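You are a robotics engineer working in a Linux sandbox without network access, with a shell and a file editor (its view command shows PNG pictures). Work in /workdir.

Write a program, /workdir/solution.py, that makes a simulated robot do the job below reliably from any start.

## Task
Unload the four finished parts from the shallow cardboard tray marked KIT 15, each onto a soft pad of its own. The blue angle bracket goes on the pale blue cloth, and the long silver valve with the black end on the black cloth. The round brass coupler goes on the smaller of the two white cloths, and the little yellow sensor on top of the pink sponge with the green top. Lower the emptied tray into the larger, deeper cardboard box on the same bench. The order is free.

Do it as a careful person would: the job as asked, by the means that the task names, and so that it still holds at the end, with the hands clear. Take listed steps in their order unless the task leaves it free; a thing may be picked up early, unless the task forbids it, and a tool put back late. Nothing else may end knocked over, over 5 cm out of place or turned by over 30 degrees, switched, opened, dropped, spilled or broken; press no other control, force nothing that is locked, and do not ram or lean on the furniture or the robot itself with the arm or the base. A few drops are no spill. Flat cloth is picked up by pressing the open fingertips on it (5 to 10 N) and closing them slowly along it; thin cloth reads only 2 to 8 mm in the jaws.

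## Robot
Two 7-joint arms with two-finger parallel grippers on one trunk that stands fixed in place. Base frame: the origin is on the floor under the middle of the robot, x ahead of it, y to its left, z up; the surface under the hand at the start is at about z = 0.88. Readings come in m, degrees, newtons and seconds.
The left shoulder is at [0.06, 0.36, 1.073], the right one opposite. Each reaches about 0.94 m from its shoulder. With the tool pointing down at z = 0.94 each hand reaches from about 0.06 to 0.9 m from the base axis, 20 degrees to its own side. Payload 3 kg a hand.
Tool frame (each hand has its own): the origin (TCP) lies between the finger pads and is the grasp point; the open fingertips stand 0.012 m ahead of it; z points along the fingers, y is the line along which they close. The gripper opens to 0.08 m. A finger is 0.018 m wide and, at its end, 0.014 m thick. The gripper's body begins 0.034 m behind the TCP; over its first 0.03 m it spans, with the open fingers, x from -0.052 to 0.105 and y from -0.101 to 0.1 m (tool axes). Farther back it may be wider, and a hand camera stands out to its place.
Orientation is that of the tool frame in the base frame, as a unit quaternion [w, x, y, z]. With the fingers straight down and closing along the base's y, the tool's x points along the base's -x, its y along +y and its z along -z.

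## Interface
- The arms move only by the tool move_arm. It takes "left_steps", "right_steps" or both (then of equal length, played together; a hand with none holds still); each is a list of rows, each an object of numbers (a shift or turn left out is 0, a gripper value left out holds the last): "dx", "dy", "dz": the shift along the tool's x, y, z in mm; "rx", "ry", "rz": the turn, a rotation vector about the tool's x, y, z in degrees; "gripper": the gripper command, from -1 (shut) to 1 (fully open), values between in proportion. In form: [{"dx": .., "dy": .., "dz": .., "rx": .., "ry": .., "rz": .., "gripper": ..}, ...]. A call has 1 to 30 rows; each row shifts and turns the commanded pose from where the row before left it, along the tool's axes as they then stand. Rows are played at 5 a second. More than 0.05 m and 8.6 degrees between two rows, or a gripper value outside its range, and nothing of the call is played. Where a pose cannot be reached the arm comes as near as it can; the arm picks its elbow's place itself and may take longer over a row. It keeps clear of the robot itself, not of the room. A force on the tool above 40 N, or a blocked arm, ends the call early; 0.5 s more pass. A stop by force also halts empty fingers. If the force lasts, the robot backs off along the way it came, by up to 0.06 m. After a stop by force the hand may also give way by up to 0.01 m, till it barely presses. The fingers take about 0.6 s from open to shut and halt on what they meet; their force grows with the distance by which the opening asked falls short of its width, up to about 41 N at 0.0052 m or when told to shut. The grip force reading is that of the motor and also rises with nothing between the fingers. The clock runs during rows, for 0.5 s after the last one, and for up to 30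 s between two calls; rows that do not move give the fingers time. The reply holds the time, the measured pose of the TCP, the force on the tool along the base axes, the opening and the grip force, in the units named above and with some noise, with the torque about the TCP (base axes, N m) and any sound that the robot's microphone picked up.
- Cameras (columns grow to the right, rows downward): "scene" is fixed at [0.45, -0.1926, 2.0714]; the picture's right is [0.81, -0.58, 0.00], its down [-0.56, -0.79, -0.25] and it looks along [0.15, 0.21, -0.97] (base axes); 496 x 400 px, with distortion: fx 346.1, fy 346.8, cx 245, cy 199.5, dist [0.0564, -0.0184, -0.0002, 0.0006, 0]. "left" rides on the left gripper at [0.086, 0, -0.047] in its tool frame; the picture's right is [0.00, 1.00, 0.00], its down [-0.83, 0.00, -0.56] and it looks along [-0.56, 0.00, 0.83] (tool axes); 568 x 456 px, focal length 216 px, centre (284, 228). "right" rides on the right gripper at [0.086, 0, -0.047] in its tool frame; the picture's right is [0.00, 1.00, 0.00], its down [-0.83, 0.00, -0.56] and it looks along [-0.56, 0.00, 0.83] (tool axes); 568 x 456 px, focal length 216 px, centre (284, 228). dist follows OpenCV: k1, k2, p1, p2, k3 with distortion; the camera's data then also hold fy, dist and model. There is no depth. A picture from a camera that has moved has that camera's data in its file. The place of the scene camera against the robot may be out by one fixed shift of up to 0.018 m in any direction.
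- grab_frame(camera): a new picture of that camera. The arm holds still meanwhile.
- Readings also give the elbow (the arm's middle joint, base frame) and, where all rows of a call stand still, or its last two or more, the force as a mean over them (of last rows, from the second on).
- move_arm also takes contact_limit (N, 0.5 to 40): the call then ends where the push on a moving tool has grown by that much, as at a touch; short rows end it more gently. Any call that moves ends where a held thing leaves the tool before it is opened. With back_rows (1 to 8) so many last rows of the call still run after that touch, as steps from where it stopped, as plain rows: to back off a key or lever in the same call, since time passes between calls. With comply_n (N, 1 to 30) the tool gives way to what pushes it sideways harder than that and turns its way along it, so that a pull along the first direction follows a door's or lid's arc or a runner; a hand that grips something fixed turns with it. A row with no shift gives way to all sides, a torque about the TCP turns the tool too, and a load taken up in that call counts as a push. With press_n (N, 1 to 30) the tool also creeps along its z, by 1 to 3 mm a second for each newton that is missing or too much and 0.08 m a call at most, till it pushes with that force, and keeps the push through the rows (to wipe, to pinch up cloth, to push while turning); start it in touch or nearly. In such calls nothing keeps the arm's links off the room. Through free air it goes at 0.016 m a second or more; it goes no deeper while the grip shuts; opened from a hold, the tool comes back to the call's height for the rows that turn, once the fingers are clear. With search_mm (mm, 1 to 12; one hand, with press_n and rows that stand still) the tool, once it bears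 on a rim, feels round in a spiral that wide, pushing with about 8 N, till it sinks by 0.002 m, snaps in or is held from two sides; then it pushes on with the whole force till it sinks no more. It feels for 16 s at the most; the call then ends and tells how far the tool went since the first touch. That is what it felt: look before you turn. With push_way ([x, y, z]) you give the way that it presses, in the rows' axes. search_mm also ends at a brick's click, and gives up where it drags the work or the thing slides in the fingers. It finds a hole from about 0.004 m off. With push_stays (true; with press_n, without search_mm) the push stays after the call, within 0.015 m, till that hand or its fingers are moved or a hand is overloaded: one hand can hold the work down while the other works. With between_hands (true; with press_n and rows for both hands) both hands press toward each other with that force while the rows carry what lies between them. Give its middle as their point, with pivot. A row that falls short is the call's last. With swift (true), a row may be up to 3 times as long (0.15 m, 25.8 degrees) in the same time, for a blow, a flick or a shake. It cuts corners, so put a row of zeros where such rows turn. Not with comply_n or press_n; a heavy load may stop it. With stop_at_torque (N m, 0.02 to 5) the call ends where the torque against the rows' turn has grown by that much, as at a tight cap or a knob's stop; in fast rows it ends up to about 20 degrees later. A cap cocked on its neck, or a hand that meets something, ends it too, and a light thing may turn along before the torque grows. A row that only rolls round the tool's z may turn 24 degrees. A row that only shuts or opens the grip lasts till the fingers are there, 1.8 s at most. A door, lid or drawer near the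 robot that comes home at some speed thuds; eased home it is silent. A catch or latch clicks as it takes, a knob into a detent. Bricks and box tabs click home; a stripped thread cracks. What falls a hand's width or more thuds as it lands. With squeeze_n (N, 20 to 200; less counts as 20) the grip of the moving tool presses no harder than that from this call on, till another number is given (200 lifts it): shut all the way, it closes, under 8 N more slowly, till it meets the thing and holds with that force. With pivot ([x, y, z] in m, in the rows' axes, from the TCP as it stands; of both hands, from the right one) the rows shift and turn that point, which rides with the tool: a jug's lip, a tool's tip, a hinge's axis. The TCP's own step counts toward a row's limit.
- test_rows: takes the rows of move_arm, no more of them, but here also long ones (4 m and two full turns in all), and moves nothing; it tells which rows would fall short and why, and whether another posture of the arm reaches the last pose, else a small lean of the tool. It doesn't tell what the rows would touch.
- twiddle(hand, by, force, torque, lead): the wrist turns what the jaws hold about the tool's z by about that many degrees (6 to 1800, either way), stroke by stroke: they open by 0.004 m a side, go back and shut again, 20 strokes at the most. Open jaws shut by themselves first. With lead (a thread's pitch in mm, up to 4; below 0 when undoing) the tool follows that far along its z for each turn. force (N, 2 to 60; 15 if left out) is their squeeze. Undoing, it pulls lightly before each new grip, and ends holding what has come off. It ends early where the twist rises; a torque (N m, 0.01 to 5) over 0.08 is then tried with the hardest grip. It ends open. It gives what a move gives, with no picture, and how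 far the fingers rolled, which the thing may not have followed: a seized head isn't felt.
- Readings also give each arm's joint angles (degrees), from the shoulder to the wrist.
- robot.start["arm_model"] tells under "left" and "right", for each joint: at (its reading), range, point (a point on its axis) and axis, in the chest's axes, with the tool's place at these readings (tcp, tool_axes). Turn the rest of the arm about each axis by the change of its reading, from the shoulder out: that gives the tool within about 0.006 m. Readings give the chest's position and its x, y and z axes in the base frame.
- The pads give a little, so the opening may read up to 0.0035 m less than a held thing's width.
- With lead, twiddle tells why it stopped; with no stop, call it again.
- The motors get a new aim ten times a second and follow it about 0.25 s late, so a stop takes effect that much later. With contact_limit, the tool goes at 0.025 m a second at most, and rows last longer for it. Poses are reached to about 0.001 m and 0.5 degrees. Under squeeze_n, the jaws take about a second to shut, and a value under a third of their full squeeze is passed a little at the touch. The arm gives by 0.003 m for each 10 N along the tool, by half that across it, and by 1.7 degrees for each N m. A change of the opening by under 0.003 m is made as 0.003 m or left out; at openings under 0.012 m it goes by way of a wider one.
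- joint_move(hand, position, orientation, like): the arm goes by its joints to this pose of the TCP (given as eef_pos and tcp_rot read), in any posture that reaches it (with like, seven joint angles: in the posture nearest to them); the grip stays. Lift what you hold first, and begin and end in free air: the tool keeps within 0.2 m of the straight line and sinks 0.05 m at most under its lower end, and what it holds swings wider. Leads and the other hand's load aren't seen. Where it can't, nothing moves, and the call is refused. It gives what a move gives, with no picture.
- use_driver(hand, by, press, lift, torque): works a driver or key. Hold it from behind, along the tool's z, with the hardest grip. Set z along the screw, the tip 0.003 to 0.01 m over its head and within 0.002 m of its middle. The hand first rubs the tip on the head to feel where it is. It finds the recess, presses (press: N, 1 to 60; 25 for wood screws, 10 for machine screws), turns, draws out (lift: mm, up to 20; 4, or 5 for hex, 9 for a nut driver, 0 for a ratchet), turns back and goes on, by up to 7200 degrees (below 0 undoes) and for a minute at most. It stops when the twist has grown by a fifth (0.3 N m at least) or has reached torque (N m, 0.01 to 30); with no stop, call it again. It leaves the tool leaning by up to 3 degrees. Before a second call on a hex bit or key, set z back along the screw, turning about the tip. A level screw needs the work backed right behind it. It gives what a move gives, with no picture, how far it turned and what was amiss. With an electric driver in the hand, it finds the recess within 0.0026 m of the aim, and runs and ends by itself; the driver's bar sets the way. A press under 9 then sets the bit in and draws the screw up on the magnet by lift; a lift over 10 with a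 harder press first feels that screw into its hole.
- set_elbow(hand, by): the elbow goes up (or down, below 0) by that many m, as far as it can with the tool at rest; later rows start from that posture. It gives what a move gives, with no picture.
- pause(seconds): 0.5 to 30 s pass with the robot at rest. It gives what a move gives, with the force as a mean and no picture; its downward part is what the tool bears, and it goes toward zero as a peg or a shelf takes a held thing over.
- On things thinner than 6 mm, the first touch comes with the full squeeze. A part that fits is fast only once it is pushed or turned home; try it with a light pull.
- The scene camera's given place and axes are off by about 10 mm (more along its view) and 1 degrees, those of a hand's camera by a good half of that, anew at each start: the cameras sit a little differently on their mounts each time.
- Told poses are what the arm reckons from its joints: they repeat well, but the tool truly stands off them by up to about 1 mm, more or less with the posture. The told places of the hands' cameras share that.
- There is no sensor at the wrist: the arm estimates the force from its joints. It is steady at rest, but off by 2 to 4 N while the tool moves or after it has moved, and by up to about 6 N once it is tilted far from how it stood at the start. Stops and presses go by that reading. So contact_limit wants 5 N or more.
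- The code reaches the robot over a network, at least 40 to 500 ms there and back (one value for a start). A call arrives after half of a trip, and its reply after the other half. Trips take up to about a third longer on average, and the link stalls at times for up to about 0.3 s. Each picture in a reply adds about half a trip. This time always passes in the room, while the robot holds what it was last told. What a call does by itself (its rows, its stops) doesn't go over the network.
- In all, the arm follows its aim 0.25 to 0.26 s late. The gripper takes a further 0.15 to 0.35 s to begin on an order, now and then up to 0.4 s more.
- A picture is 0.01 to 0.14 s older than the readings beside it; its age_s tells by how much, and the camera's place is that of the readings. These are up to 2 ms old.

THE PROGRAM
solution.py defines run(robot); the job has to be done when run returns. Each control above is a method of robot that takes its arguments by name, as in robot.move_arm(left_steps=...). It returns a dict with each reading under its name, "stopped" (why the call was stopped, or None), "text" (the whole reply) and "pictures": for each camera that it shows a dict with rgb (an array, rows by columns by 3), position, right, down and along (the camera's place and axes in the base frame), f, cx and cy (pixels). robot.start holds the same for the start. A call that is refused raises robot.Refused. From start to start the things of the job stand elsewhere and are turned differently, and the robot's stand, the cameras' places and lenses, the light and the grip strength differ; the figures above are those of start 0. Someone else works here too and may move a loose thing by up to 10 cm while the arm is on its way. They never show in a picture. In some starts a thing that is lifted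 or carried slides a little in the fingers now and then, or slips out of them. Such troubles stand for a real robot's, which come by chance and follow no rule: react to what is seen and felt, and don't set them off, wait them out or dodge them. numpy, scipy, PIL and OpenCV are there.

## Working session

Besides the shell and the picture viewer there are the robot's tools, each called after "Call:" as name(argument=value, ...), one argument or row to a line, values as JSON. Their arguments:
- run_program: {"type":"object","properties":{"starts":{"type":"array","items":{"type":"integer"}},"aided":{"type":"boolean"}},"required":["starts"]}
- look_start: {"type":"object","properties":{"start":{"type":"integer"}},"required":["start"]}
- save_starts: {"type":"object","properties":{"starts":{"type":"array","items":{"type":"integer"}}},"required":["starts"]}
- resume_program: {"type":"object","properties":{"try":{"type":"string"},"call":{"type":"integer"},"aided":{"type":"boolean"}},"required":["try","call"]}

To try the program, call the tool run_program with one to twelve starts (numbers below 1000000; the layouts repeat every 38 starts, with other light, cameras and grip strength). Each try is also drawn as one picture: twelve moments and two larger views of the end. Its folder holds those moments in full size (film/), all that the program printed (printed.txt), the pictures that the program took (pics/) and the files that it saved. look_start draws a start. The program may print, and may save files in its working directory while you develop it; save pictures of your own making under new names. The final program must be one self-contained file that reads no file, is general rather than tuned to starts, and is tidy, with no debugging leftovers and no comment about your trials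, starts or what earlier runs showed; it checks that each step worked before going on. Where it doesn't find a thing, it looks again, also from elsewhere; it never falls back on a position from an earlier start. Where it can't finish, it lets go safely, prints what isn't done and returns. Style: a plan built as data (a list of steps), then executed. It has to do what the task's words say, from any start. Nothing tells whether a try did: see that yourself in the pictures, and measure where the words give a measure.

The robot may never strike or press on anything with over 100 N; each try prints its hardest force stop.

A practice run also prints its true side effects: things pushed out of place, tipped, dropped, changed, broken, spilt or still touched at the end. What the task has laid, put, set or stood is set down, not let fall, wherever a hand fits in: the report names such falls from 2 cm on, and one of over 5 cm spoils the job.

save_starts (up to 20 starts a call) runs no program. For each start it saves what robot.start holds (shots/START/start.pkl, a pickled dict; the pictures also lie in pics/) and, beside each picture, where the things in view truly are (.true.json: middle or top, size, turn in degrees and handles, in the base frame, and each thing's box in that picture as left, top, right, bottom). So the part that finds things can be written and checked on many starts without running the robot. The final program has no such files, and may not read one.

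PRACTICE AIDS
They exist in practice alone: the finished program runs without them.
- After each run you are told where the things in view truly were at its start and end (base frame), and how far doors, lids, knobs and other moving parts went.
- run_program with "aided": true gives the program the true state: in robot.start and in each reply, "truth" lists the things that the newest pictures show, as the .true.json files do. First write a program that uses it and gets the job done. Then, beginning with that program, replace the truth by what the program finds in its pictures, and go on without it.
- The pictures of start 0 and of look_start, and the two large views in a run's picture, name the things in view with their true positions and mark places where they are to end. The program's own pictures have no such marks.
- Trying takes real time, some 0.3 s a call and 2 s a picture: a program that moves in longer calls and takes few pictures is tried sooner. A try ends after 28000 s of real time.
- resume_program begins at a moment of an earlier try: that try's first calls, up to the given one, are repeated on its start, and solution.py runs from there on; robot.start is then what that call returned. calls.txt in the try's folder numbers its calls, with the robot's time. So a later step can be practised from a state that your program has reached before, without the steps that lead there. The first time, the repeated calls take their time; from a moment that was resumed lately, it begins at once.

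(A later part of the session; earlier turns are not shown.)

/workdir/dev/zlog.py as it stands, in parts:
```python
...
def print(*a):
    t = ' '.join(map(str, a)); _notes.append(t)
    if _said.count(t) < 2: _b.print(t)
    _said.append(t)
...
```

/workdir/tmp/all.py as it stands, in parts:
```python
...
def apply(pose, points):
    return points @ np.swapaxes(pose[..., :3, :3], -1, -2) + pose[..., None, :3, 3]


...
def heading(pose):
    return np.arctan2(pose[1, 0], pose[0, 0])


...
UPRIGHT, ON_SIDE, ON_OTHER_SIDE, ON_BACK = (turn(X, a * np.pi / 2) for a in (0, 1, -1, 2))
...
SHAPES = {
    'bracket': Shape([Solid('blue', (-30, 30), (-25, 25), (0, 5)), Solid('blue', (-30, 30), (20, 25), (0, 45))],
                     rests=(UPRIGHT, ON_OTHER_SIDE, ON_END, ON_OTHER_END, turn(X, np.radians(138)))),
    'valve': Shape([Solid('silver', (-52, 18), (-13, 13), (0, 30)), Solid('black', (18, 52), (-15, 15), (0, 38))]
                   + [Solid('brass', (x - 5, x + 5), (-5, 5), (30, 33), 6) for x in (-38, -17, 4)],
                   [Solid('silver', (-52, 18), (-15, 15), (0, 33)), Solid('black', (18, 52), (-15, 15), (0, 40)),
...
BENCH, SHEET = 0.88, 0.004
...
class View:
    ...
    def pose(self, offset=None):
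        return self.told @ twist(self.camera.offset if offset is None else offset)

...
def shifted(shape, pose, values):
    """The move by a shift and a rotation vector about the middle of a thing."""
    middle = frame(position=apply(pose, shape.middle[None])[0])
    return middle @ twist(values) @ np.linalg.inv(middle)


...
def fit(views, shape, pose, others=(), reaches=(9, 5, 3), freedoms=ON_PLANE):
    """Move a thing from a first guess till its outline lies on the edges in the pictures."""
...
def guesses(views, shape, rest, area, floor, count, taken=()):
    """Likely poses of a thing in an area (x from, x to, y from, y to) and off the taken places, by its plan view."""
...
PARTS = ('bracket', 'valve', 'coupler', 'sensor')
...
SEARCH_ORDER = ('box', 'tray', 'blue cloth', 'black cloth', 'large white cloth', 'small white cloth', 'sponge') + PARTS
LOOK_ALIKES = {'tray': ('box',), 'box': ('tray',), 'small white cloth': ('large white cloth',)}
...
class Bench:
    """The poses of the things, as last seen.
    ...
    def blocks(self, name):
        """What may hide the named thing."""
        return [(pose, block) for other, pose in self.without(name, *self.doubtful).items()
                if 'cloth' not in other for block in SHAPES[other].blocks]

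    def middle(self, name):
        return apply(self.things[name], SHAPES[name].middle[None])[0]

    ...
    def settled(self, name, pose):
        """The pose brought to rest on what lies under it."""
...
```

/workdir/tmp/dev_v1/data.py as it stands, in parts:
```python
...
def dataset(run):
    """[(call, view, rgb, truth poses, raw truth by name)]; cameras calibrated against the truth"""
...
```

```bash
cd /workdir; cat dev/tr.py dev/zlog.py dev/build.sh dev/lib.py dev/replay.py dev/t7.py dev/ed.py; cat dev/util.py
```

```text
"""python dev/tr.py RUN [from to]: compact trace"""
import sys; sys.path.insert(0,'/workdir/dev')
import util as U, numpy as np
from t2 import err, SHAPES
L=U.runlog('/workdir/runs/'+sys.argv[1]); a,b=(int(sys.argv[2]),int(sys.argv[3])) if len(sys.argv)>2 else (0,9999); T={}; prev=None; last=''
for i,(n,k,r) in enumerate(L[1:]+[('end',{},dict(snap=L[0][2]['end']))],1):
    s=r['snap']; out=[]
    if prev and L[i-1][0]=='grab_frame' or i==8:
        for name,p in s['things'].items():
            q=prev['things'].get(name)
            if q is None or np.abs(p-q)[:3,3].max()>.004 or np.abs(p-q).max()>.15:
                e=1000*np.linalg.norm((p-T[name])[:2,3]) if name in T else -1
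                if i!=8 or e>5 or p[2,2]<.9: out.append('%s(%.3f,%.3f%s)e%.0f'%(name,*p[:2,3],'' if p[2,2]>.9 else ' tilted',e))
        if s['doubtful']!=prev['doubtful']: out.append('doubt='+','.join(s['doubtful']))
    T.update(U.true_things(r.get('truth',[]))); 
    if a<=i<=b:
        if out: print('      ->',' '.join(out))
        for t in dict.fromkeys(s['notes']): print('      !!',t)
        w='/'.join(x for x in s['where'] if x not in('carry_out','transfer','move','travel','swing','play','line','put_down','approach','look','<genexpr>','make_sure_of')); w,last=('"' if w==last else w),w
        if n=='grab_frame': print(i,'pic',k['camera'][0],w)
        elif n!='end':
            h=k.get('hand') or('left' if 'left_steps' in k else 'right')
            print(i,n[0],h[0],'%.0f'%r['time_s'],'%.3f %.3f %.3f'%tuple(r[h+'_eef_pos']),'o%.1f'%(1000*r[h+'_opening']),w,(r['stopped'] or '').split(': ')[-1][:25])
    prev=s


# ---- dev logging (not part of the final program)
import pickle as _pickle, time as _time, traceback as _tb, builtins as _b, sys as _sys
_run, _init, _jobs, _notes, _said = run, Job.__init__, [], [], []
def _new(self, robot): _init(self, robot); _jobs.append(self)
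Job.__init__ = _new
def print(*a):
    t = ' '.join(map(str, a)); _notes.append(t)
    if _said.count(t) < 2: _b.print(t)
    _said.append(t)
def _snap():
    j = _jobs[-1]; f = _sys._getframe(2); where = []
    while f: where.append(f.f_code.co_name); f = f.f_back
    s = dict(things=dict(j.bench.things), doubtful=set(j.bench.doubtful), holds=[a.hold and tuple(a.hold) for a in j.arms],
             cams=[(a.camera.offset.copy(), a.camera.grey.copy()) for a in j.arms], notes=list(_notes), cpu=_time.process_time(),
             where=where[:where.index('run')][::-1])
    _notes.clear(); return s
class _Logged:
    def __init__(s, robot):
        s._r = robot; s.start = robot.start; s.Refused = robot.Refused; s.log = [('start', {}, dict(robot.start))]
    def __getattr__(s, name):
        f = getattr(s._r, name)
        def call(**k):
            snap = _snap(); r = f(**k); s.log.append((name, k, dict(r, snap=snap)))
            return r
        return call
def run(robot):
    L = _Logged(robot); t = _time.process_time()
    try: _run(L)
    except Exception: _tb.print_exc(file=_sys.stdout)
    finally:
        _b.print('cpu', round(_time.process_time() - t, 1)); L.log[0][2]['end'] = (lambda: _snap())(); _pickle.dump(L.log, open('log.pkl', 'wb'))
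#!/bin/sh
# dev/build.sh [final]
cd /workdir; if [ "$1" = final ]; then cat dev/p[0-9].py > solution.py; else cat dev/p[0-9].py dev/zlog.py > solution.py; fi
import glob
exec(compile(''.join(open(f).read() for f in sorted(glob.glob('/workdir/dev/p[0-9].py'))),'/workdir/tmp/all.py','exec'))
open('/workdir/tmp/all.py','w').write(''.join(open(f).read() for f in sorted(glob.glob('/workdir/dev/p[0-9].py'))))
np.set_printoptions(suppress=True,linewidth=200,precision=3)
"""python dev/replay.py RUN : replay with the present code, write snapshots into the log if it follows to the end"""
import sys,os; sys.path.insert(0,'/workdir/dev')
import util as U, shutil
os.system('cat /workdir/dev/p[0-9].py /workdir/dev/zlog.py > /workdir/tmp/sol_%d.py'%os.getpid()); exec(open('/workdir/tmp/sol_%d.py'%os.getpid()).read())
class Replay:
    class Refused(Exception): pass
    def __init__(s,L): s.L=L; s.start=L[0][2]; s.i=0
    def __getattr__(s,name):
        def call(**k):
            s.i+=1; n,_,r=s.L[s.i]
            if n!=name: raise RuntimeError(f'diverged {s.i} {n} {name}')
            return r
        return call
for r in sys.argv[1:]:
    R=Replay(U.runlog('/workdir/runs/'+r)); os.makedirs('/workdir/tmp/'+r,exist_ok=True); os.chdir('/workdir/tmp/'+r); run(R)
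    if R.i==len(R.L)-1: shutil.move('log.pkl','/workdir/runs/'+r+'/log.pkl')
    else: _b.print('DIVERGED',r,R.i)
import sys; sys.path.insert(0,'/workdir/dev')
from t3 import *
class R:
    class Refused(Exception): pass
def layout(s):
    T=U.true_things(U.truth(s))
    if s==7: T['sponge']=frame(turn(Z,.7),(0.339,0.242,.88))
    if 'mixer' not in T:
        p=T['small white cloth'][:3,3]; T['mixer']=frame(turn(Z,np.pi),(p[0]-.283,p[1]+.182,.88))
    for n,y,a in(('blue cloth',.44,-.03),('black cloth',.71,-.09),('large white cloth',.98,.04),('small white cloth',.182,.05)):
        T.setdefault(n,T['mixer']@frame(turn(Z,a),(-.283 if 'small' in n else -.24,y,0)))
    for n,(x,y) in dict(bracket=(-.059,.037),coupler=(.051,.034),sensor=(-.054,-.038),valve=(.056,-.041)).items():
        T.setdefault(n,T['tray']@frame(position=(x,y,.004)))
    return T
def desc(st):
    p=st.pose; return '%s c%.1f lean%3.0f yaw%4.0f q3=%3.0f'%(st.arm.side[0],st.cost,np.degrees(np.arccos(min(1,-p[2,2]))),np.degrees(np.arctan2(-p[0,1],p[1,1])),np.degrees(st.above[2]))
def simulate(s,T=None):
    r=R(); r.start=U.load(s); job=Job(r); job.bench.things=T or layout(s); vias=[]
    def swing(arm):
        def f(q): arm.joints=q; arm.pose=arm.tool_at(q); vias.append(q)
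        return f
    for a in job.arms: a.swing=swing(a)
    print('start',s,'tray',job.bench.things['tray'][:2,3],'mixer',job.bench.things['mixer'][:2,3])
    for step in PLAN:
      for k in range(3):
        t=time.process_time()
        try:
            cost,grip,hold=job.best_transfer(*step)
            if cost>AWKWARD and k==0:
                cargo=job.bench.cargo(); c,g,h,end=min((best_pull(a,job.bench.things,cargo) for a in job.arms),key=lambda p:p[0])
                if g:
                    sh=end[:3,3]-g.pose[:3,3]; print('   pull for',step.thing,'cost %.1f'%cost,desc(g),sh[:2])
                    for n in('tray',*cargo): job.bench.things[n]=frame(position=sh)@job.bench.things[n]
                    continue
            if not grip: print('   ',step.thing,'NO PLAN'); break
            arm=grip.arm; vias.clear(); job.approach(grip); n1=len(vias); arm.opening=hold.width; arm.hold=hold; vias.clear()
            st=set_down(arm,job.room(arm),hold,job.landings(hold,step.goal))
            if not st: print('   ',step.thing,'NO SETDOWN with other arm'); arm.hold=None; break
            job.travel(arm,lookout(arm,job.room(arm),st)); job.travel(arm,st.above); p=st.pose@hold.inside; job.bench.things[step.thing]=job.bench.settled(step.thing,p); arm.hold=None; arm.opening=hold.opening
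            print('   %-8s %.1f | %s | %s | off %2.0f tilt %.0f vias %d %d zmax %.2f cpu %.1f'%(step.thing,cost,desc(grip),desc(st),1000*np.linalg.norm((job.bench.middle(step.thing)-job.bench.middle(step.goal))[:2]),np.degrees(np.arccos(min(1,p[2,2]))),n1,len(vias),max(arm.tool_at(q)[2,3] for q in vias),time.process_time()-t),'' if job.bench.holds(step) else 'NOT HOLDING')
        except Trouble as e:
            print('   ',step.thing,'TROUBLE',e)
            for a in job.arms: a.hold=None
        break
    print('    park',[job.parking[a].pose[:2,3] for a in job.arms if a in job.parking])
if __name__=='__main__':
    for s in map(int,sys.argv[1:]): simulate(s)
def sub(f,a,b):
    f='/workdir/dev/'+f; s=open(f).read(); assert s.count(a)==1,(f,a[:60],s.count(a)); open(f,'w').write(s.replace(a,b))
def between(f,a,b,new):
    """replace from the start of a up to (not including) b"""
    f='/workdir/dev/'+f; s=open(f).read(); assert s.count(a)==1,(f,a[:60],s.count(a)); i=s.index(a); j=s.index(b,i+1) if b else len(s); open(f,'w').write(s[:i]+new+s[j:])
import pickle,json,numpy as np,cv2
from scipy.spatial.transform import Rotation as Rot
def load(s): return pickle.load(open(f'/workdir/shots/{s}/start.pkl','rb'))
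def truth(s):
    T={}
    for c in ['scene','left','right']:
        for t in json.load(open(f'/workdir/shots/{s}/pics/000_{c}.true.json'))['things']:
            T[(t['name'],tuple(t['centre']))]=t
    return list(T.values())
def q2R(q): return Rot.from_quat([q[1],q[2],q[3],q[0]]).as_matrix()
def crop(rgb,x0,y0,x1,y1,k=5,gain=1.0,grid=10):
    im=np.clip(rgb[y0:y1,x0:x1,::-1].astype(float)*gain,0,255).astype(np.uint8)
    im=cv2.resize(im,None,fx=k,fy=k,interpolation=cv2.INTER_CUBIC)
    if grid:
      for x in range((x0//grid+1)*grid,x1,grid):
        X=int((x-x0+.5)*k); cv2.line(im,(X,0),(X,6),(0,255,255),1)
        if x%(2*grid)==0: cv2.putText(im,str(x),(X-12,18),0,0.4,(0,255,255),1)
      for y in range((y0//grid+1)*grid,y1,grid):
        Y=int((y-y0+.5)*k); cv2.line(im,(0,Y),(6,Y),(0,255,255),1); cv2.putText(im,str(y),(8,Y+4),0,0.4,(0,255,255),1)
    return im
from scipy.optimize import least_squares
def camR(p): return np.stack([p['right'],p['down'],p['along']],1)
def proj(p,P,e=np.zeros(6)):
    R=camR(p); c=np.array(p['position'])+R@e[:3]; R=R@Rot.from_rotvec(e[3:]).as_matrix()
    q=(np.asarray(P,float)-c)@R; x=q[...,:2]/q[...,2:]
    if 'dist' in p:
        k1,k2,p1,p2,k3=p['dist']; r2=(x**2).sum(-1,keepdims=True); a,b=x[...,:1],x[...,1:]
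        x=x*(1+k1*r2+k2*r2**2+k3*r2**3)+np.concatenate([2*p1*a*b+p2*(r2+2*a*a),p1*(r2+2*b*b)+2*p2*a*b],-1)
    return x*[p['f'],p.get('fy',p['f'])]+[p['cx'],p['cy']]
def corners(t):
    if 'size' in t:
        g=np.array([[a,b,c] for a in(-.5,.5) for b in(-.5,.5) for c in(-.5,.5)])*t['size']
        P=g@Rot.from_euler('z',t['yaw'],degrees=True).as_matrix().T+t['centre']
        P[:,2]=np.where(g[:,2]<0,*t['foot_top_z']); return P
    return np.array(t['corners'])
def truecam(p,things):
    H,W=p['rgb'].shape[:2]
    ts=[t for t in things if t['name'] in('test square','kit box','shipping box','angle bracket','solenoid valve','proximity sensor','air coupler') and 'box' in t]
    def res(e):
        r=[]
        for t in ts:
            u=proj(p,corners(t),e); b=np.array(t['box'],float)
            m=np.r_[u.min(0),u.max(0)]; ok=(b>1)&(b<[W-1,H-1,W-1,H-1])
            w=1 if t['name'] in('test square','kit box','shipping box') else 0.3
            r+=list(w*(m-b)[ok])
        return np.r_[r,e[:3]/0.03,e[3:]/0.03]
    s=least_squares(res,np.zeros(6),loss='soft_l1',f_scale=0.5,x_scale=0.01)
    return s.x,s.fun[:-6]
from scipy.ndimage import map_coordinates
def edgecam(p,things,e0=np.zeros(6),ranges=(14,9,6,4,3,2)):
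    H,W=p['rgb'].shape[:2]
    A=[];B=[];K=[]
    for t in things:
        if t['name']=='test square': C=np.array(t['corners'])+[0,0,.0005]; k=0
        elif t['name'] in('kit box','shipping box'):
            c=corners(t); C=c[[1,3,7,5]]; k=1
        else: continue
        ctr=C.mean(0)
        for i in range(4):
            a,b=C[i],C[(i+1)%4]; n=(a+b)/2-ctr; n/=np.linalg.norm(n)
            low=k==1 and n@(np.array(p['position'])-a)>0
            if low and n@(np.array(p['position'])-a)<0.03: continue
            for s in np.linspace(.08,.92,12):
                x=a+s*(b-a)
                if low: x[2]=0.88
                A.append(x);B.append(x+n*0.002);K.append((b-a)*0.01)
    A,B,K=map(np.array,(A,B,K))
    im=cv2.GaussianBlur(np.log(p['rgb'].astype(np.float32)+12),(0,0),0.8)
    F=np.dstack([im.mean(2)*0.7,(im[...,0]-im[...,2])*1.5])
    e=e0.copy()
    for L in ranges:
        u=proj(p,A,e); t=proj(p,A+K,e)-u; t/=np.linalg.norm(t,axis=1)[:,None]; n=np.c_[t[:,1],-t[:,0]]
        ok=((A-p['position'])@p['along']>0.05)&(u[:,0]>3)&(u[:,0]<W-4)&(u[:,1]>3)&(u[:,1]<(H-4 if 'dist' in p else 285))
        s=np.arange(-L-1,L+1.01,.25); S=u[:,None]+s[None,:,None]*n[:,None]
        v=np.stack([sum(map_coordinates(F[...,c],[S[...,1]+o*t[:,None,1],S[...,0]+o*t[:,None,0]],order=1,mode='nearest') for o in(-2,0,2))/3 for c in range(2)],-1)
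        g=np.linalg.norm(v[:,8:]-v[:,:-8],axis=-1); j=g.argmax(1); d=s[4:-4][j]; ok&=(g.max(1)>0.06)&(abs(d)<L)
        tg=u+d[:,None]*n
        f=lambda e:np.r_[((proj(p,A[ok],e)-tg[ok])*n[ok]).sum(1),e[:3]/0.008,e[3:]/0.008]
        r=least_squares(f,e,loss='cauchy',f_scale=max(.5,L/5),x_scale=0.01); e=r.x
    return e,r.fun[:-6]
def box(x0,x1,y0,y1,z0,z1): return np.array([[x,y,z] for z in(z0,z1) for x,y in((x0,y0),(x1,y0),(x1,y1),(x0,y1))],float)
def prism(cx,cy,r,z0,z1,n=12): 
    a=np.arange(n)*2*np.pi/n; return np.array([[cx+r*np.cos(t),cy+r*np.sin(t),z] for z in(z0,z1) for t in a])
def wire(im,p,P,e,o=(0,0),k=1,col=(0,255,0)):
    n=len(P)//2
    for i in range(n):
        for a,b in((i,(i+1)%n),(n+i,n+(i+1)%n))+(((i,i+n),) if n<7 else ()):
            X=P[a]+np.linspace(0,1,25)[:,None]*(P[b]-P[a]); X=X[(X-p['position'])@p['along']>0.03]
            if len(X)>1: cv2.polylines(im,[(((proj(p,X,e)-o+.5)*k-.5)*16).clip(-1e6,1e6).astype(np.int32)],False,col,1,cv2.LINE_AA,4)
def place(P,c,yaw): return P@Rot.from_euler('z',yaw,degrees=True).as_matrix().T+c

NAMES={'angle bracket':'bracket','solenoid valve':'valve','air coupler':'coupler','proximity sensor':'sensor','kit box':'tray','shipping box':'box','scouring sponge':'sponge','shop rag':'small white cloth'}
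def T4(R,p):
    T=np.eye(4); T[:3,:3]=R; T[:3,3]=p; return T
def Rz(a): return Rot.from_euler('z',a,degrees=True).as_matrix()
def true_things(ts):
    out={}; sq=[]
    for t in ts:
        n=NAMES.get(t['name'])
        if n and 'yaw' in t: out[n]=T4(Rz(t['yaw']),[*t['centre'][:2],t['foot_top_z'][0]])
        elif 'corners' in t and (n or t['name']=='test square'):
            c=np.array(t['corners']); e=[c[1]-c[0]+c[2]-c[3],c[2]-c[1]+c[3]-c[0]]; d=max(e,key=lambda v:np.hypot(*v[:2]))
            T=T4(Rz(np.degrees(np.arctan2(d[1],d[0]))),[*t['centre'][:2],0.88])
            if n: out[n]=T
            else: sq.append(T)
    mix=None
    for t in ts:
        if t['name']=='mixer hood':
            p=np.array(t['pivot']); back=p[0]<t['centre'][0]; mix=T4(Rz(180*back),[p[0]+(0.12 if back else -0.12),p[1],0.88])
    if mix is None and sq:
        return out
    if mix is not None:
        out['mixer']=mix
        for T in sq:
            y=(np.linalg.inv(mix)@T)[1,3]; out[['blue cloth','black cloth','large white cloth'][int(np.argmin(abs(np.array([.44,.71,.98])-y)))]]=T
    return out
def runlog(path): return pickle.load(open(path+'/log.pkl','rb'))
def log_truth(L):
    T={}
    for _,_,r in L[::-1]:
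        for t in r.get('truth',[]): T[(t['name'],tuple(np.round(t['centre'],1)) if t['name']=='test square' else 0)]=t
    return true_things(list(T.values()))
```

```bash
cd /workdir; cat dev/data.py dev/t8.py dev/mk.py dev/sheet.py; ls runs/008_start3
```

```text
"""dataset: calibrated views with the truth at their time"""
import sys,os; sys.path.insert(0,'/workdir/dev')
from t3 import *
class Replay:
    class Refused(Exception): pass
    def __init__(s,L): s.L=L; s.start=L[0][2]; s.i=0
    def __getattr__(s,name):
        def call(**k):
            s.i+=1; n,_,r=s.L[s.i]
            if n!=name: raise StopIteration(f'{s.i} {n} {name}')
            return r
        return call
def dataset(run):
    """[(call, view, rgb, truth poses, raw truth by name)]; cameras calibrated against the truth"""
    L=U.runlog('/workdir/runs/'+run); cams={h:Camera() for h in('left','right')}; op={}; D=[]; T={}; raw={}
    base=U.log_truth(L[:8]); T=dict(base)
    for i,(n,k,r) in enumerate(L):
        for h in cams: op[h]=r.get(h+'_opening',op.get(h))
        if not r.get('pictures'): continue
        ts=r.get('truth',[]); now=U.true_things(ts)
        for t in ts:
            if t['name'] in U.NAMES: raw[U.NAMES[t['name']]]=t
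            if t['name']=='test square' and 'mixer' in base:
                p=U.true_things([t,dict(name='mixer hood',pivot=apply(base['mixer'],np.array([[.12,0,0]]))[0],centre=base['mixer'][:3,3])]); p.pop('mixer'); now.update(p)
        T={**T,**now}
        for h in cams:
            if h in r['pictures']: D.append((i,View(r['pictures'][h],cams[h],op[h]),r['pictures'][h]['rgb'],dict(T),dict(raw),set(now)))
    f=f'/workdir/tmp/cal_{run}.pkl'
    if os.path.exists(f):
        for c,(o,g) in zip(cams.values(),pickle.load(open(f,'rb'))): c.offset,c.grey=o,g
    else:
        V=[d[1] for d in D if d[0]<8]
        for c in cams.values():
            vs=[v for v in V if v.camera is c]; c.balance(vs); align_on_pads(c,vs)
        th={n:p for n,p in base.items() if n in SEARCH_ORDER[:5]}
        blocks=lambda name:[(p,b) for n,p in base.items() if n!=name and 'cloth' not in n for b in SHAPES[n].blocks]
        calibrate(list(cams.values()),V,{},None); calibrate(list(cams.values()),V,th,blocks)
        pickle.dump([(c.offset,c.grey) for c in cams.values()],open(f,'wb'))
    return D
def zoom(v,rgb,name,pose,size=420,gain=1.4,lines=True,marks=None):
    P=v.project(apply(pose,SHAPES[name].corners)); c=(P.min(0)+P.max(0))/2; r=min(np.ptp(P,axis=0).max()*.62+6,330); k=size/2/r
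    M=np.array([[k,0,size/2-k*c[0]],[0,k,size/2-k*c[1]]]); im=cv2.warpAffine(np.clip(rgb[...,::-1]*gain,0,255).astype(np.uint8),M,(size,size),flags=cv2.INTER_CUBIC)
    class W:
        pose=staticmethod(v.pose); project=staticmethod(lambda X:(v.project(X)-c)*k+size/2)
    if lines:
        for so in SHAPES[name].solids: draw(im,W,apply(pose,so.corners))
    if marks is not None:
        for p,t,f in zip(W.project(marks.points),(marks.targets-c)*k+size/2,marks.found):
            cv2.circle(im,tuple(np.int32(p)),2,(0,255,0) if f else (0,0,255),-1)
            if f: cv2.line(im,tuple(np.int32(p)),tuple(np.int32(t)),(255,255,0),1)
    return im
def sheet(ims,n=4,f='/workdir/tmp/a.png'):
    ims=list(ims)
    while len(ims)%n: ims.append(ims[0]*0)
    cv2.imwrite(f,np.vstack([np.hstack(ims[i:i+n]) for i in range(0,len(ims),n)]))
"""fits from the true pose (disturbed) for all things in view: python dev/t8.py RUN [names]"""
import sys; sys.path.insert(0,'/workdir/dev')
from data import *
def upright(raw,n): return raw.get(n,{}).get('tilt',0)<3
if __name__=='__main__':
    rng=np.random.default_rng(0); rows={}
    for run in sys.argv[1].split(','):
      for i,v,rgb,T,raw,now in dataset(run):
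        b=Bench(); b.things={n:p for n,p in T.items() if upright(raw,n)}
        for n in sys.argv[2:] or SEARCH_ORDER:
            if n not in b.things or n not in now or T[n][2,3]>.92: continue
            off=v.pose()[:3,3]-b.middle(n); d=np.linalg.norm(off)
            if d>.35+SHAPES[n].radius or off[2]/d<.55: continue
            j=judge([v],SHAPES[n],T[n],b.blocks(n))
            if j.seen<.3: continue
            g=shifted(SHAPES[n],T[n],np.r_[rng.normal(0,.002,2),0,0,0,rng.normal(0,.002/SHAPES[n].radius)])@T[n]
            s=fit([v],SHAPES[n],g,b.blocks(n)); e=np.linalg.norm((s.pose-T[n])[:2,3])*1000
            rows.setdefault(n,[]).append((s.match,e,s.seen,d,i,run))
    for n,r in rows.items():
        a=np.array([x[:4] for x in r]); print('%-18s n %3d match min %.2f p10 %.2f med %.2f | err med %.1f p90 %.1f max %.1f'%(n,len(r),a[:,0].min(),*np.percentile(a[:,0],[10,50]),*np.percentile(a[:,1],[50,90,100])),' worst',[(x[5][:3]+'_'+x[5][9:],x[4],round(x[0],2)) for x in sorted(r)[:3]],[(x[5][:3]+'_'+x[5][9:],x[4],round(x[1])) for x in sorted(r,key=lambda x:-x[1])[:2]])
"""python dev/mk.py RUN call:name ... : fit from truth and draw the marks"""
import sys; sys.path.insert(0,'/workdir/dev')
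from data import *
ims=[]; cache={}
for a in sys.argv[1:]:
    if ':' not in a: D={d[0]:d for d in dataset(a)}; continue
    i,n=a.split(':'); n=[k for k in SHAPES if k.startswith(n)][0]; i,v,rgb,T,raw,now=D[int(i)]; b=Bench(); b.things=T
    s=fit([v],SHAPES[n],T[n],b.blocks(n)); m,_=outline_marks(v,SHAPES[n],s.pose,b.blocks(n),4)
    im=zoom(v,rgb,n,s.pose,lines=False,marks=m); cv2.putText(im,'%d m%.2f s%.2f %s'%(i,s.match,s.seen,err(n,s.pose,T)),(3,16),0,.5,(0,255,255),1); ims.append(im)
sheet(ims)
"""python dev/sheet.py RUN i j k ... : contact sheet of pictures by call number"""
import sys; sys.path.insert(0,'/workdir/dev')
import util as U, numpy as np, cv2
L=U.runlog('/workdir/runs/'+sys.argv[1]); ims=[]
for i in map(int,sys.argv[2:]):
    p=list(L[i][2]['pictures'].values())[-1]; im=np.clip(p['rgb'][...,::-1]*1.25,0,255).astype(np.uint8).copy(); cv2.putText(im,str(i),(5,20),0,.7,(0,255,255),2); ims.append(im[:400])
while len(ims)%3: ims.append(ims[0]*0)
cv2.imwrite('/workdir/tmp/a.png',np.vstack([np.hstack(ims[i:i+3]) for i in range(0,len(ims),3)]))
calls.txt
film
film.png
log.pkl
pics
printed.txt
solution.py
```

```bash
cd /workdir; cat dev/t2.py dev/t3.py | head -70; python dev/tr.py 008_start3 | head -220
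```

```text
import sys; sys.path.insert(0,'/workdir/dev')
import util as U, pickle,time,glob
from lib import *
def views_of(L,upto=None):
    cams={h:Camera() for h in('left','right')}; V=[]; op={}
    for n,k,r in L[:upto]:
        for h in cams:
            op[h]=r.get(h+'_opening',op.get(h))
            if h in (r.get('pictures') or {}): V.append(View(r['pictures'][h],cams[h],op[h]))
    return cams,V
def err(name,pose,T):
    if name not in T: return 'no truth'
    d=np.linalg.inv(T[name])@pose; per=SHAPES[name].period if name!='coupler' else 1e-3
    return '%5.1f %5.1f mm %5.1f deg'%(*(1000*(pose-T[name])[:2,3]),(np.degrees(heading(d))+per/2)%per-per/2)
if __name__=='__main__':
  for s in map(int,sys.argv[1:]):
    L=U.runlog(f'/workdir/runs/005_start{s}'); T=U.log_truth(L); cams,V=views_of(L); t=time.process_time()
    for c in cams.values():
        vs=[v for v in V if v.camera is c]; c.balance(vs); align_on_pads(c,vs)
    calibrate(list(cams.values()),V,{},None)
    print('start',s,'cpu',time.process_time()-t)
    things={}
    blocks=lambda name:[(p,b) for n,p in things.items() if n!=name and 'cloth' not in n for b in SHAPES[n].blocks]
    for name in('mixer','box','tray','blue cloth','black cloth','large white cloth','small white cloth','sponge'):
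        t=time.process_time(); sh=SHAPES[name]
        G=guesses(V,sh,UPRIGHT,(0.15,1.1,-0.85,0.85),BENCH,3); t1=time.process_time()-t
        S=sorted([fit(V,sh,g,blocks(name),(14,9,5,3)) for g in G],key=lambda s:-s.match)
        print(' ',name.ljust(18),' | '.join('%s m%.2f s%.2f'%(err(name,x.pose,T),x.match,x.seen) for x in S),'cpu %.1f %.1f'%(t1,time.process_time()-t))
        if S: things[name]=S[0].pose
import sys; sys.path.insert(0,'/workdir/dev')
from t2 import *
def draw(im,v,P,col=(0,255,0)):
    n=len(P)//2; c=v.pose()
    for i in range(n):
        for a,b in((i,(i+1)%n),(n+i,n+(i+1)%n))+(((i,i+n),) if n<7 else ()):
            Xs=P[a]+np.linspace(0,1,25)[:,None]*(P[b]-P[a]); Xs=Xs[(Xs-c[:3,3])@c[:3,2]>0.03]
            if len(Xs)>1: cv2.polylines(im,[(v.project(Xs)*16).clip(-1e6,1e6).astype(np.int32)],False,col,1,cv2.LINE_AA,4)
def pics_of(L): return [r['pictures'][h]['rgb'] for n,k,r in L for h in('left','right') if h in (r.get('pictures') or {})]
def calibrated(s,run='005'):
    L=U.runlog(f'/workdir/runs/{run}_start{s}'); T=U.log_truth(L); cams,V=views_of(L)
    for c in cams.values():
        vs=[v for v in V if v.camera is c]; c.balance(vs); align_on_pads(c,vs)
    th={n:p for n,p in T.items() if n in('box','tray','blue cloth','black cloth','large white cloth')}
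    blocks=lambda name:[(p,b) for n,p in T.items() if n!=name and 'cloth' not in n for b in SHAPES[n].blocks]
    calibrate(list(cams.values()),V,{},None); calibrate(list(cams.values()),V,th,blocks)
    return L,T,cams,V,th
if __name__=='__main__':
    ims=[]
    for s,ks in((0,(1,3)),(1,(0,2)),(3,(2,)),(11,(3,))):
        L,T,cams,V,th=calibrated(s); P=pics_of(L); print([err(n,p,T) for n,p in th.items()])
        for k in ks:
            a=np.clip(P[k][...,::-1]*1.4,0,255).astype(np.uint8); b=cv2.cvtColor((V[k].likeness('olive')*255).astype(np.uint8),cv2.COLOR_GRAY2BGR)
            for im in(a,b):
                for so in SHAPES['mixer'].solids: draw(im,V[k],apply(T['mixer'],so.corners))
            ims.append(np.vstack([a,b]))
    cv2.imwrite('/workdir/tmp/a.png',np.vstack([np.hstack(ims[i:i+3]) for i in range(0,6,3)]))
1 m l 3 0.493 0.476 1.162 o79.9 survey 
2 pic l "
3 pic r "
4 m l 6 0.493 0.475 1.161 o79.9 " 
5 pic l "
6 pic r "
7 m l 9 0.493 0.475 1.162 o79.9 " 
8 j r 22 0.440 -0.440 1.210 o79.9 take_hold/park 
9 j l 24 0.561 0.267 0.977 o79.9 take_hold 
10 m l 25 0.561 0.267 0.978 o74.0 take_hold/set_fingers 
11 pic l take_hold
12 m l 26 0.562 0.266 0.968 o74.0 " 
13 m l 28 0.562 0.267 0.918 o74.0 " 
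14 m l 30 0.562 0.267 0.918 o59.9 take_hold/set_fingers 
15 m l 32 0.562 0.266 0.978 o59.9  
16 j l 34 0.823 0.258 0.975 o59.9 try_landing 
17 pic l "
      -> bracket(0.801,0.259)e3
18 m l 35 0.825 0.259 0.964 o59.9 try_landing/lower 
19 m l 37 0.824 0.260 0.927 o59.9 " 
20 m l 40 0.824 0.258 0.915 o59.9 " the force on the tool cha
21 p r 41 0.440 -0.440 1.210 o79.9 try_landing/lower/check_hold 
22 m l 42 0.824 0.258 0.915 o74.0 release/set_fingers 
23 m l 43 0.824 0.259 0.975 o74.0 release 
24 pic l 
25 j l 49 0.460 0.153 0.973 o74.0 take_hold 
26 m l 50 0.460 0.153 0.973 o44.0 take_hold/set_fingers 
27 pic l take_hold
28 m l 51 0.461 0.152 0.963 o44.0 " 
29 m l 54 0.460 0.152 0.913 o44.0 " 
30 m l 55 0.460 0.152 0.913 o29.7 take_hold/set_fingers 
31 m l 56 0.460 0.152 0.974 o29.7  
32 j l 60 0.798 -0.009 0.970 o29.7 try_landing 
33 pic l "
      -> valve(0.800,-0.010)e2
34 m l 61 0.798 -0.009 0.959 o29.7 try_landing/lower 
35 m l 63 0.799 -0.011 0.924 o29.7 " 
36 m l 65 0.799 -0.010 0.910 o29.7 " the force on the tool cha
37 p r 66 0.440 -0.440 1.210 o79.9 try_landing/lower/check_hold 
38 m l 67 0.799 -0.009 0.910 o43.7 release/set_fingers 
39 m l 69 0.799 -0.009 0.969 o43.7 release 
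40 pic l 
41 j l 76 0.536 0.154 0.968 o43.7 take_hold 
42 m l 77 0.536 0.154 0.968 o46.7 take_hold/set_fingers 
43 pic l take_hold
44 m l 78 0.536 0.155 0.958 o46.7 " 
45 m l 81 0.536 0.155 0.907 o46.7 " 
46 m l 83 0.536 0.155 0.907 o24.0 take_hold/set_fingers 
47 m l 84 0.536 0.155 0.968 o24.0  
48 j l 87 0.846 0.518 0.966 o24.0 try_landing 
49 pic l "
      -> coupler(0.846,0.518)e3
50 m l 88 0.844 0.517 0.953 o24.0 try_landing/lower 
51 m l 90 0.844 0.518 0.919 o24.0 " 
52 m l 92 0.845 0.518 0.905 o24.0 " the force on the tool cha
53 p r 94 0.440 -0.440 1.210 o79.9 try_landing/lower/check_hold 
54 m l 95 0.844 0.518 0.905 o47.0 release/set_fingers 
55 m l 96 0.844 0.519 0.965 o47.0 release 
56 pic l 
57 j l 102 0.462 0.267 0.962 o47.0 take_hold 
58 m l 103 0.462 0.266 0.962 o40.0 take_hold/set_fingers 
59 pic l take_hold
60 m l 104 0.462 0.266 0.952 o40.0 " 
61 m l 107 0.463 0.265 0.902 o40.0 " 
62 m l 109 0.462 0.265 0.902 o0.0 take_hold/set_fingers 
63 m l 110 0.462 0.265 0.902 o40.0 take_hold/release/set_fingers 
64 m l 111 0.463 0.265 0.962 o40.0 take_hold/release 
      !! the grip on the sensor failed
65 j l 113 0.463 0.200 1.079 o40.0 find/look_at 
66 m l 114 0.463 0.201 1.079 o79.9 find/look_at/set_fingers 
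67 pic l find/look_at
      -> sensor(0.495,0.174)e1 doubt=
68 j l 118 0.495 0.180 0.962 o79.9 take_hold 
69 m l 119 0.495 0.180 0.962 o48.1 take_hold/set_fingers 
70 pic l take_hold
71 m l 120 0.495 0.179 0.953 o48.1 " 
72 m l 122 0.496 0.180 0.901 o48.1 " 
73 m l 124 0.495 0.180 0.901 o25.9 take_hold/set_fingers 
74 m l 126 0.495 0.180 0.962 o25.9  
75 j l 128 0.368 0.359 1.046 o25.9 try_landing 
76 j l 131 0.269 0.631 1.025 o25.9 " 
77 j l 133 0.310 0.666 0.989 o25.9 " 
78 pic l "
      -> sensor(0.312,0.672)e2
79 m l 134 0.308 0.665 0.977 o25.9 try_landing/lower 
80 m l 136 0.308 0.665 0.943 o25.9 " 
81 m l 139 0.308 0.666 0.927 o25.9 " the force on the tool cha
82 p r 140 0.440 -0.440 1.210 o79.9 try_landing/lower/check_hold 
83 m l 142 0.308 0.666 0.927 o48.1 release/set_fingers 
84 m l 143 0.307 0.665 0.985 o48.1 release 
85 pic l 
86 j l 152 0.251 0.583 1.008 o48.1 take_hold/park 
87 j l 154 0.360 0.500 1.210 o48.1 " 
      !! the right arm has no clear way
88 j l 188 0.785 0.479 1.098 o48.1 inspect/look_at 
89 j l 189 0.789 0.517 1.094 o48.1 " 
90 m l 190 0.789 0.517 1.093 o79.9 inspect/look_at/set_fingers 
91 pic l inspect/look_at
      -> doubt=coupler
92 j l 198 0.729 0.114 1.127 o79.9 " 
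93 pic l "
      -> valve(0.806,0.004 tilted)e15
94 j l 204 0.786 0.517 1.076 o79.9 find/look_at 
95 pic l "
      -> coupler(0.844,0.520)e0 doubt=
96 j l 208 0.803 0.434 1.078 o79.9 " 
97 j l 215 0.801 0.441 1.076 o79.9 " 
98 pic l "
      -> coupler(1.118,0.642 tilted)e300 doubt=coupler
      !! the coupler cannot be gripped as it lies
99 j l 220 0.735 0.517 1.180 o79.9 " 
100 pic l "
      -> coupler(1.153,0.835 tilted)e441
      !! the coupler cannot be gripped as it lies
101 j l 225 0.761 0.540 1.181 o79.9 " 
102 pic l "
      -> coupler(1.177,0.809)e441
      !! the coupler cannot be gripped as it lies
103 j l 231 0.735 0.517 1.181 o79.9 " 
104 pic l "
      -> coupler(1.145,0.891 tilted)e478
      !! the coupler cannot be gripped as it lies
105 j l 236 0.761 0.541 1.181 o79.9 " 
106 pic l "
      -> coupler(1.183,0.884 tilted)e498
      !! the coupler cannot be gripped as it lies
107 j l 240 0.761 0.541 1.181 o79.9 " 
108 pic l "
      -> coupler(1.181,0.884 tilted)e495 doubt=
109 j l 250 0.682 0.525 1.190 o79.9 take_hold/park 
110 j l 252 0.359 0.500 1.210 o79.9 " 
      !! the right arm has no clear way
      !! the coupler cannot be gripped as it lies
111 j l 285 0.685 0.553 1.196 o79.9 find/look_at 
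112 j l 286 0.761 0.540 1.180 o79.9 " 
113 pic l "
      -> coupler(1.151,0.865 tilted)e462
      !! the coupler cannot be gripped as it lies
114 pic l "
      -> coupler(1.178,0.887 tilted)e496
      !! the coupler cannot be gripped as it lies
115 pic l "
      -> coupler(1.152,0.862 tilted)e460
      !! the coupler cannot be gripped as it lies
116 pic l "
      -> coupler(1.195,0.830 tilted)e468
      !! the coupler cannot be gripped as it lies
117 pic l "
      -> doubt=
118 j l 310 0.683 0.524 1.190 o79.9 take_hold/park 
119 j l 312 0.359 0.500 1.209 o79.9 " 
      !! the right arm has no clear way
      !! done: bracket to the blue cloth
      !! done: valve to the black cloth
      !! NOT done: coupler to the small white cloth
      !! done: sensor to the sponge
      !! NOT done: tray to the box
```

```bash
cd /workdir; python dev/sheet.py 008_start3 91 93 95 98 100 108
```

```text
(no output)
```

View /workdir/tmp/a.png

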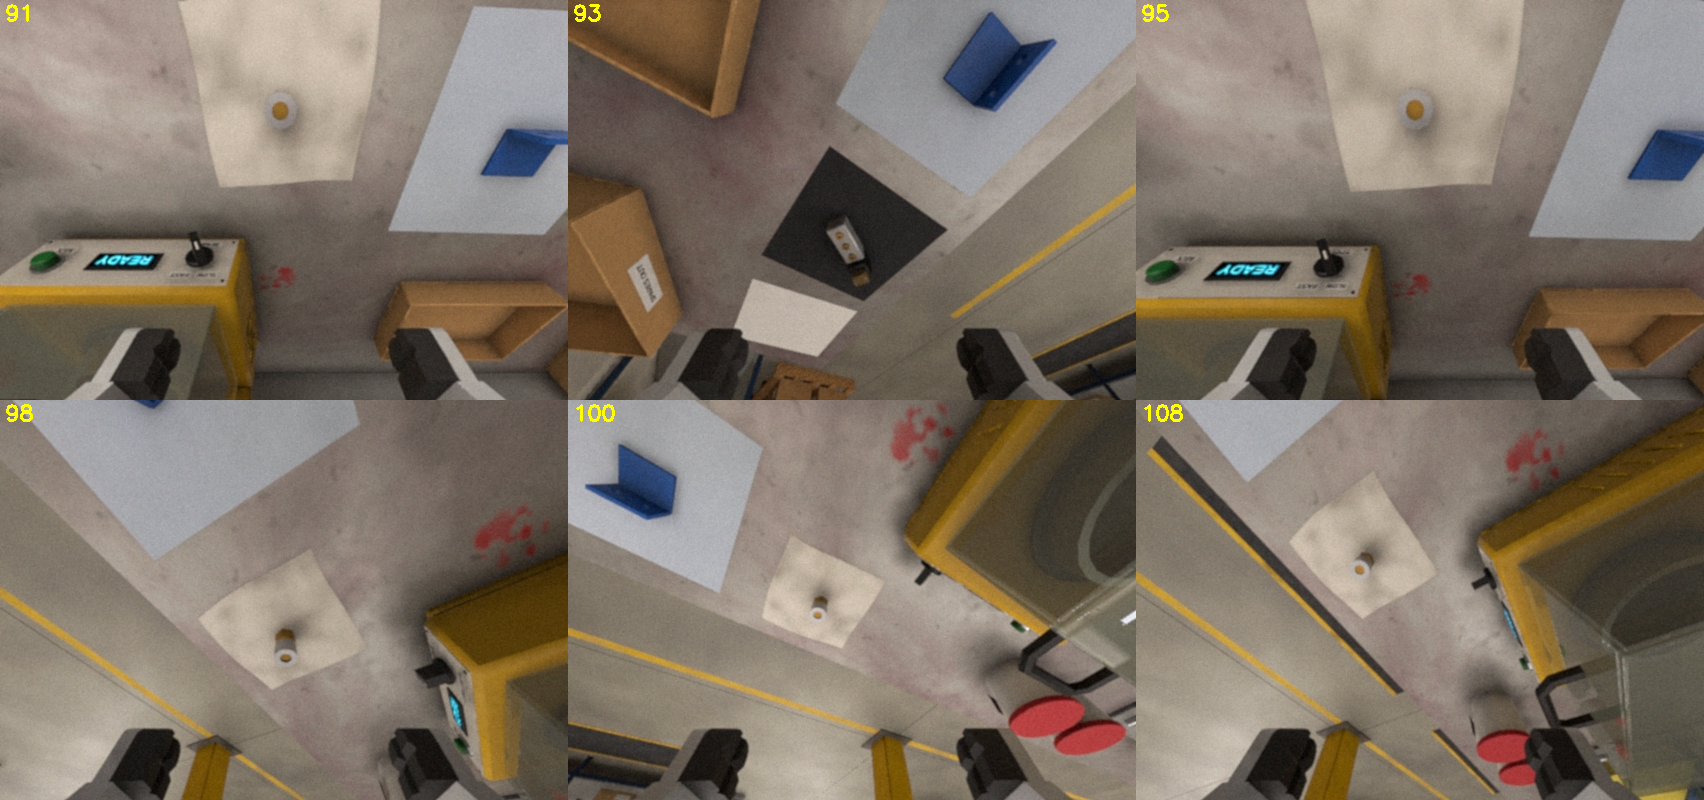

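```bash
cd /workdir; export OMP_NUM_THREADS=1; timeout 500 python dev/mk.py 008_start3 91:coupler 95:coupler 98:coupler 100:coupler 56:coupler 43:coupler 93:valve 49:small; timeout 500 python dev/t8.py 008_start1,008_start2,008_start3,008_start8,008_start22,008_start27
```

```text
tray               n  62 match min 0.74 p10 0.80 med 0.88 | err med 0.9 p90 1.9 max 2.4  worst [('008_1', 0, np.float64(0.74)), ('008_2', 62, np.float64(0.75)), ('008_3', 43, np.float64(0.76))] [('008_3', 27, 2), ('008_3', 70, 2)]
box                n  33 match min 0.34 p10 0.52 med 0.86 | err med 1.5 p90 2.7 max 3.0  worst [('008_8', 106, np.float64(0.34)), ('008_22', 98, np.float64(0.36)), ('008_2', 101, np.float64(0.41))] [('008_1', 30, 3), ('008_8', 106, 3)]
bracket            n  34 match min 0.71 p10 0.82 med 0.91 | err med 2.2 p90 3.6 max 4.1  worst [('008_2', 6, np.float64(0.71)), ('008_8', 11, np.float64(0.72)), ('008_3', 0, np.float64(0.76))] [('008_3', 0, 4), ('008_2', 95, 4)]
black cloth        n  37 match min 0.73 p10 0.83 med 0.89 | err med 1.1 p90 2.4 max 4.7  worst [('008_27', 3, np.float64(0.73)), ('008_2', 120, np.float64(0.73)), ('008_1', 59, np.float64(0.81))] [('008_2', 34, 5), ('008_2', 41, 4)]
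sponge             n  20 match min 0.29 p10 0.50 med 0.72 | err med 1.4 p90 2.2 max 3.6  worst [('008_8', 138, np.float64(0.29)), ('008_8', 127, np.float64(0.34)), ('008_1', 5, np.float64(0.52))] [('008_8', 0, 4), ('008_8', 127, 3)]
valve              n  26 match min 0.53 p10 0.56 med 0.68 | err med 1.5 p90 2.4 max 3.0  worst [('008_1', 11, np.float64(0.53)), ('008_3', 93, np.float64(0.53)), ('008_3', 40, np.float64(0.55))] [('008_27', 6, 3), ('008_2', 120, 3)]
coupler            n  36 match min 0.39 p10 0.41 med 0.63 | err med 1.0 p90 2.5 max 4.6  worst [('008_3', 95, np.float64(0.39)), ('008_3', 113, np.float64(0.4)), ('008_3', 114, np.float64(0.4))] [('008_3', 98, 5), ('008_3', 27, 3)]
sensor             n  48 match min 0.51 p10 0.68 med 0.74 | err med 1.7 p90 2.3 max 5.3  worst [('008_3', 43, np.float64(0.51)), ('008_1', 30, np.float64(0.57)), ('008_22', 39, np.float64(0.64))] [('008_8', 28, 5), ('008_3', 43, 4)]
blue cloth         n  47 match min 0.78 p10 0.84 med 0.91 | err med 1.3 p90 2.1 max 2.5  worst [('008_27', 18, np.float64(0.78)), ('008_1', 59, np.float64(0.8)), ('008_3', 67, np.float64(0.83))] [('008_3', 67, 3), ('008_3', 100, 2)]
small white cloth  n  36 match min 0.69 p10 0.72 med 0.75 | err med 1.6 p90 2.8 max 4.4  worst [('008_1', 55, np.float64(0.69)), ('008_1', 57, np.float64(0.7)), ('008_8', 56, np.float64(0.72))] [('008_8', 5, 4), ('008_22', 3, 4)]
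large white cloth  n   4 match min 0.88 p10 0.89 med 0.92 | err med 1.5 p90 2.3 max 2.4  worst [('008_22', 118, np.float64(0.88)), ('008_2', 120, np.float64(0.92)), ('008_22', 98, np.float64(0.93))] [('008_2', 101, 2), ('008_22', 118, 2)]
```

View /workdir/tmp/a.png

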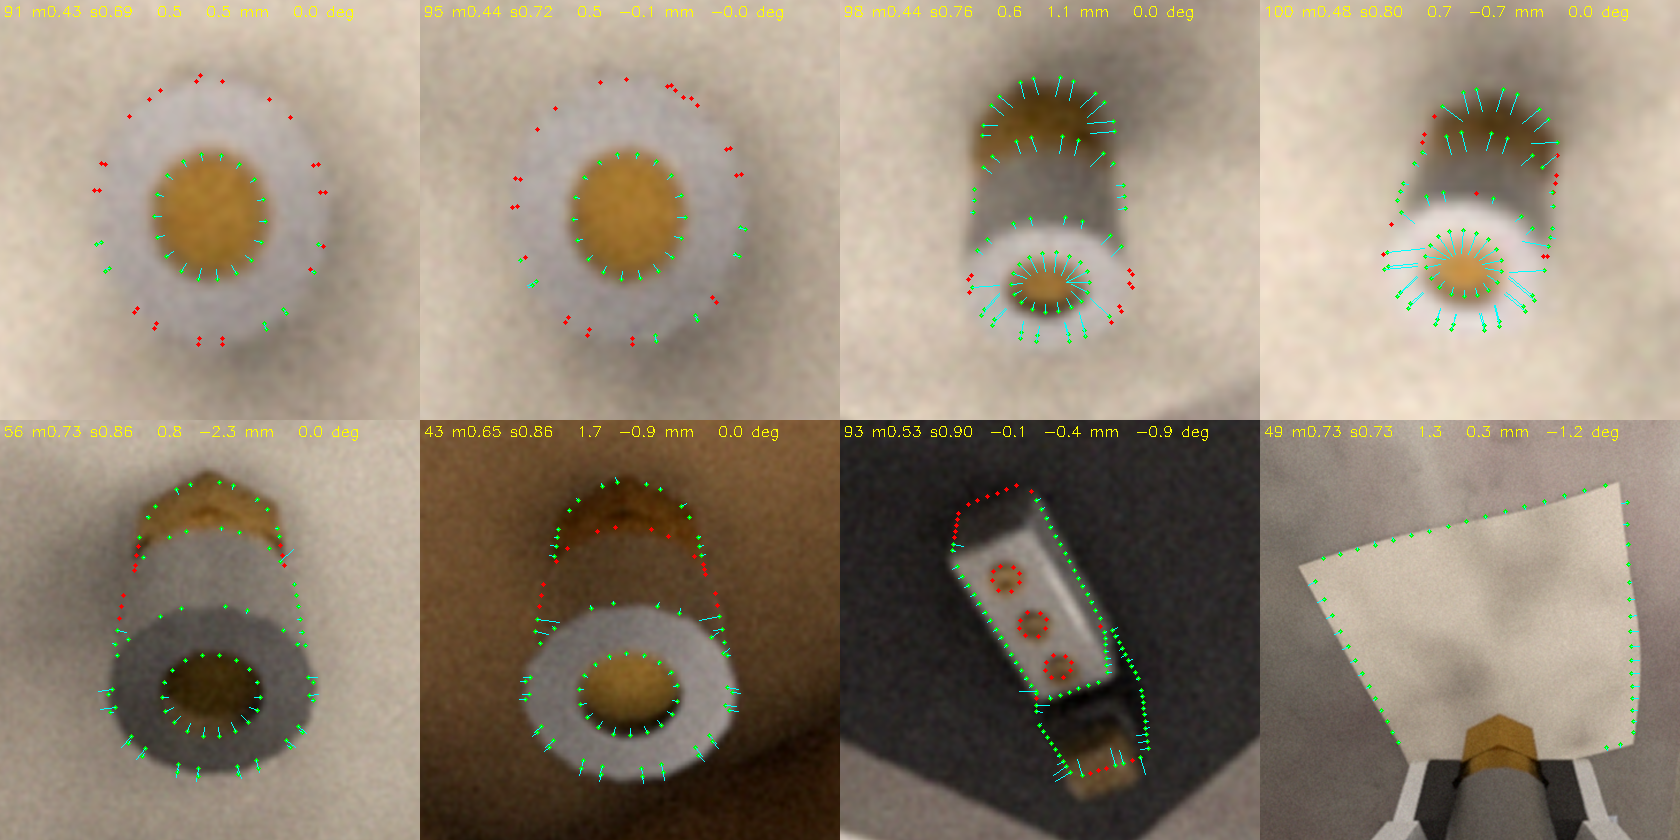

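```bash
cd /workdir; cat > dev/t9.py <<'E'
"""collect true and false fits: python dev/t9.py RUN..."""
import sys; sys.path.insert(0,'/workdir/dev')
from data import *
def upright(raw,n): return raw.get(n,{}).get('tilt',0)<3
def bench_of(T,raw):
    b=Bench(); b.things={n:p for n,p in T.items() if upright(raw,n)}; return b
if __name__=='__main__':
  rng=np.random.default_rng(0)
  for run in sys.argv[1:]:
    rows=[]
    for i,v,rgb,T,raw,now in dataset(run):
        b=bench_of(T,raw)
        if 'mixer' not in T: continue
        for n in SEARCH_ORDER:
            if n not in b.things or T[n][2,3]>.925: continue
            sh=SHAPES[n]; others=b.blocks(n); reaches=(9,5,3) if n in PARTS else (14,9,5,3)
            off=v.pose()[:3,3]-b.middle(n); d=np.linalg.norm(off)
            if n in now and d<.45+sh.radius and off[2]/d>.5:
                g=shifted(sh,T[n],np.r_[rng.normal(0,.002,2),0,0,0,rng.normal(0,.002/sh.radius)])@T[n]
                s=fit([v],sh,g,others,reaches)
                if s.seen>.2: rows.append((i,n,s.pose,1))
            c=v.pose(); ctr=c[:3,3]+c[:3,2]*(BENCH-c[2,3])/c[2,2]; area=ctr[:2,None]+(-.26,.26)
            taken=[(b.things[o],SHAPES[o]) for o in('mixer',*LOOK_ALIKES.get(n,())) if o in b.things]
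            for rest in sh.rests:
                for g in guesses([v],sh,rest,area,BENCH,3,taken):
                    s=fit([v],sh,b.settled(n,g),others,reaches)
                    if s.seen<.2 or s.match<.2: continue
                    e=np.linalg.norm(apply(s.pose,sh.middle[None])[0,:2]-b.middle(n)[:2])
                    if e>max(.04,sh.radius*.6): rows.append((i,n,s.pose,0))
                    elif rest is not UPRIGHT or n=='valve' and abs(heading(np.linalg.inv(T[n])@s.pose))>1: rows.append((i,n,s.pose,2))
    pickle.dump(rows,open(f'/workdir/tmp/fits_{run}.pkl','wb')); print(run,np.bincount([r[3] for r in rows]))
E
export OMP_NUM_THREADS=1; (timeout 570 python dev/t9.py 008_start1 008_start2 008_start3 007_start0 & timeout 570 python dev/t9.py 008_start8 008_start22 008_start27 005_start{4,5,6,7,9,10,11}; wait)
```

```text
(no output)
```

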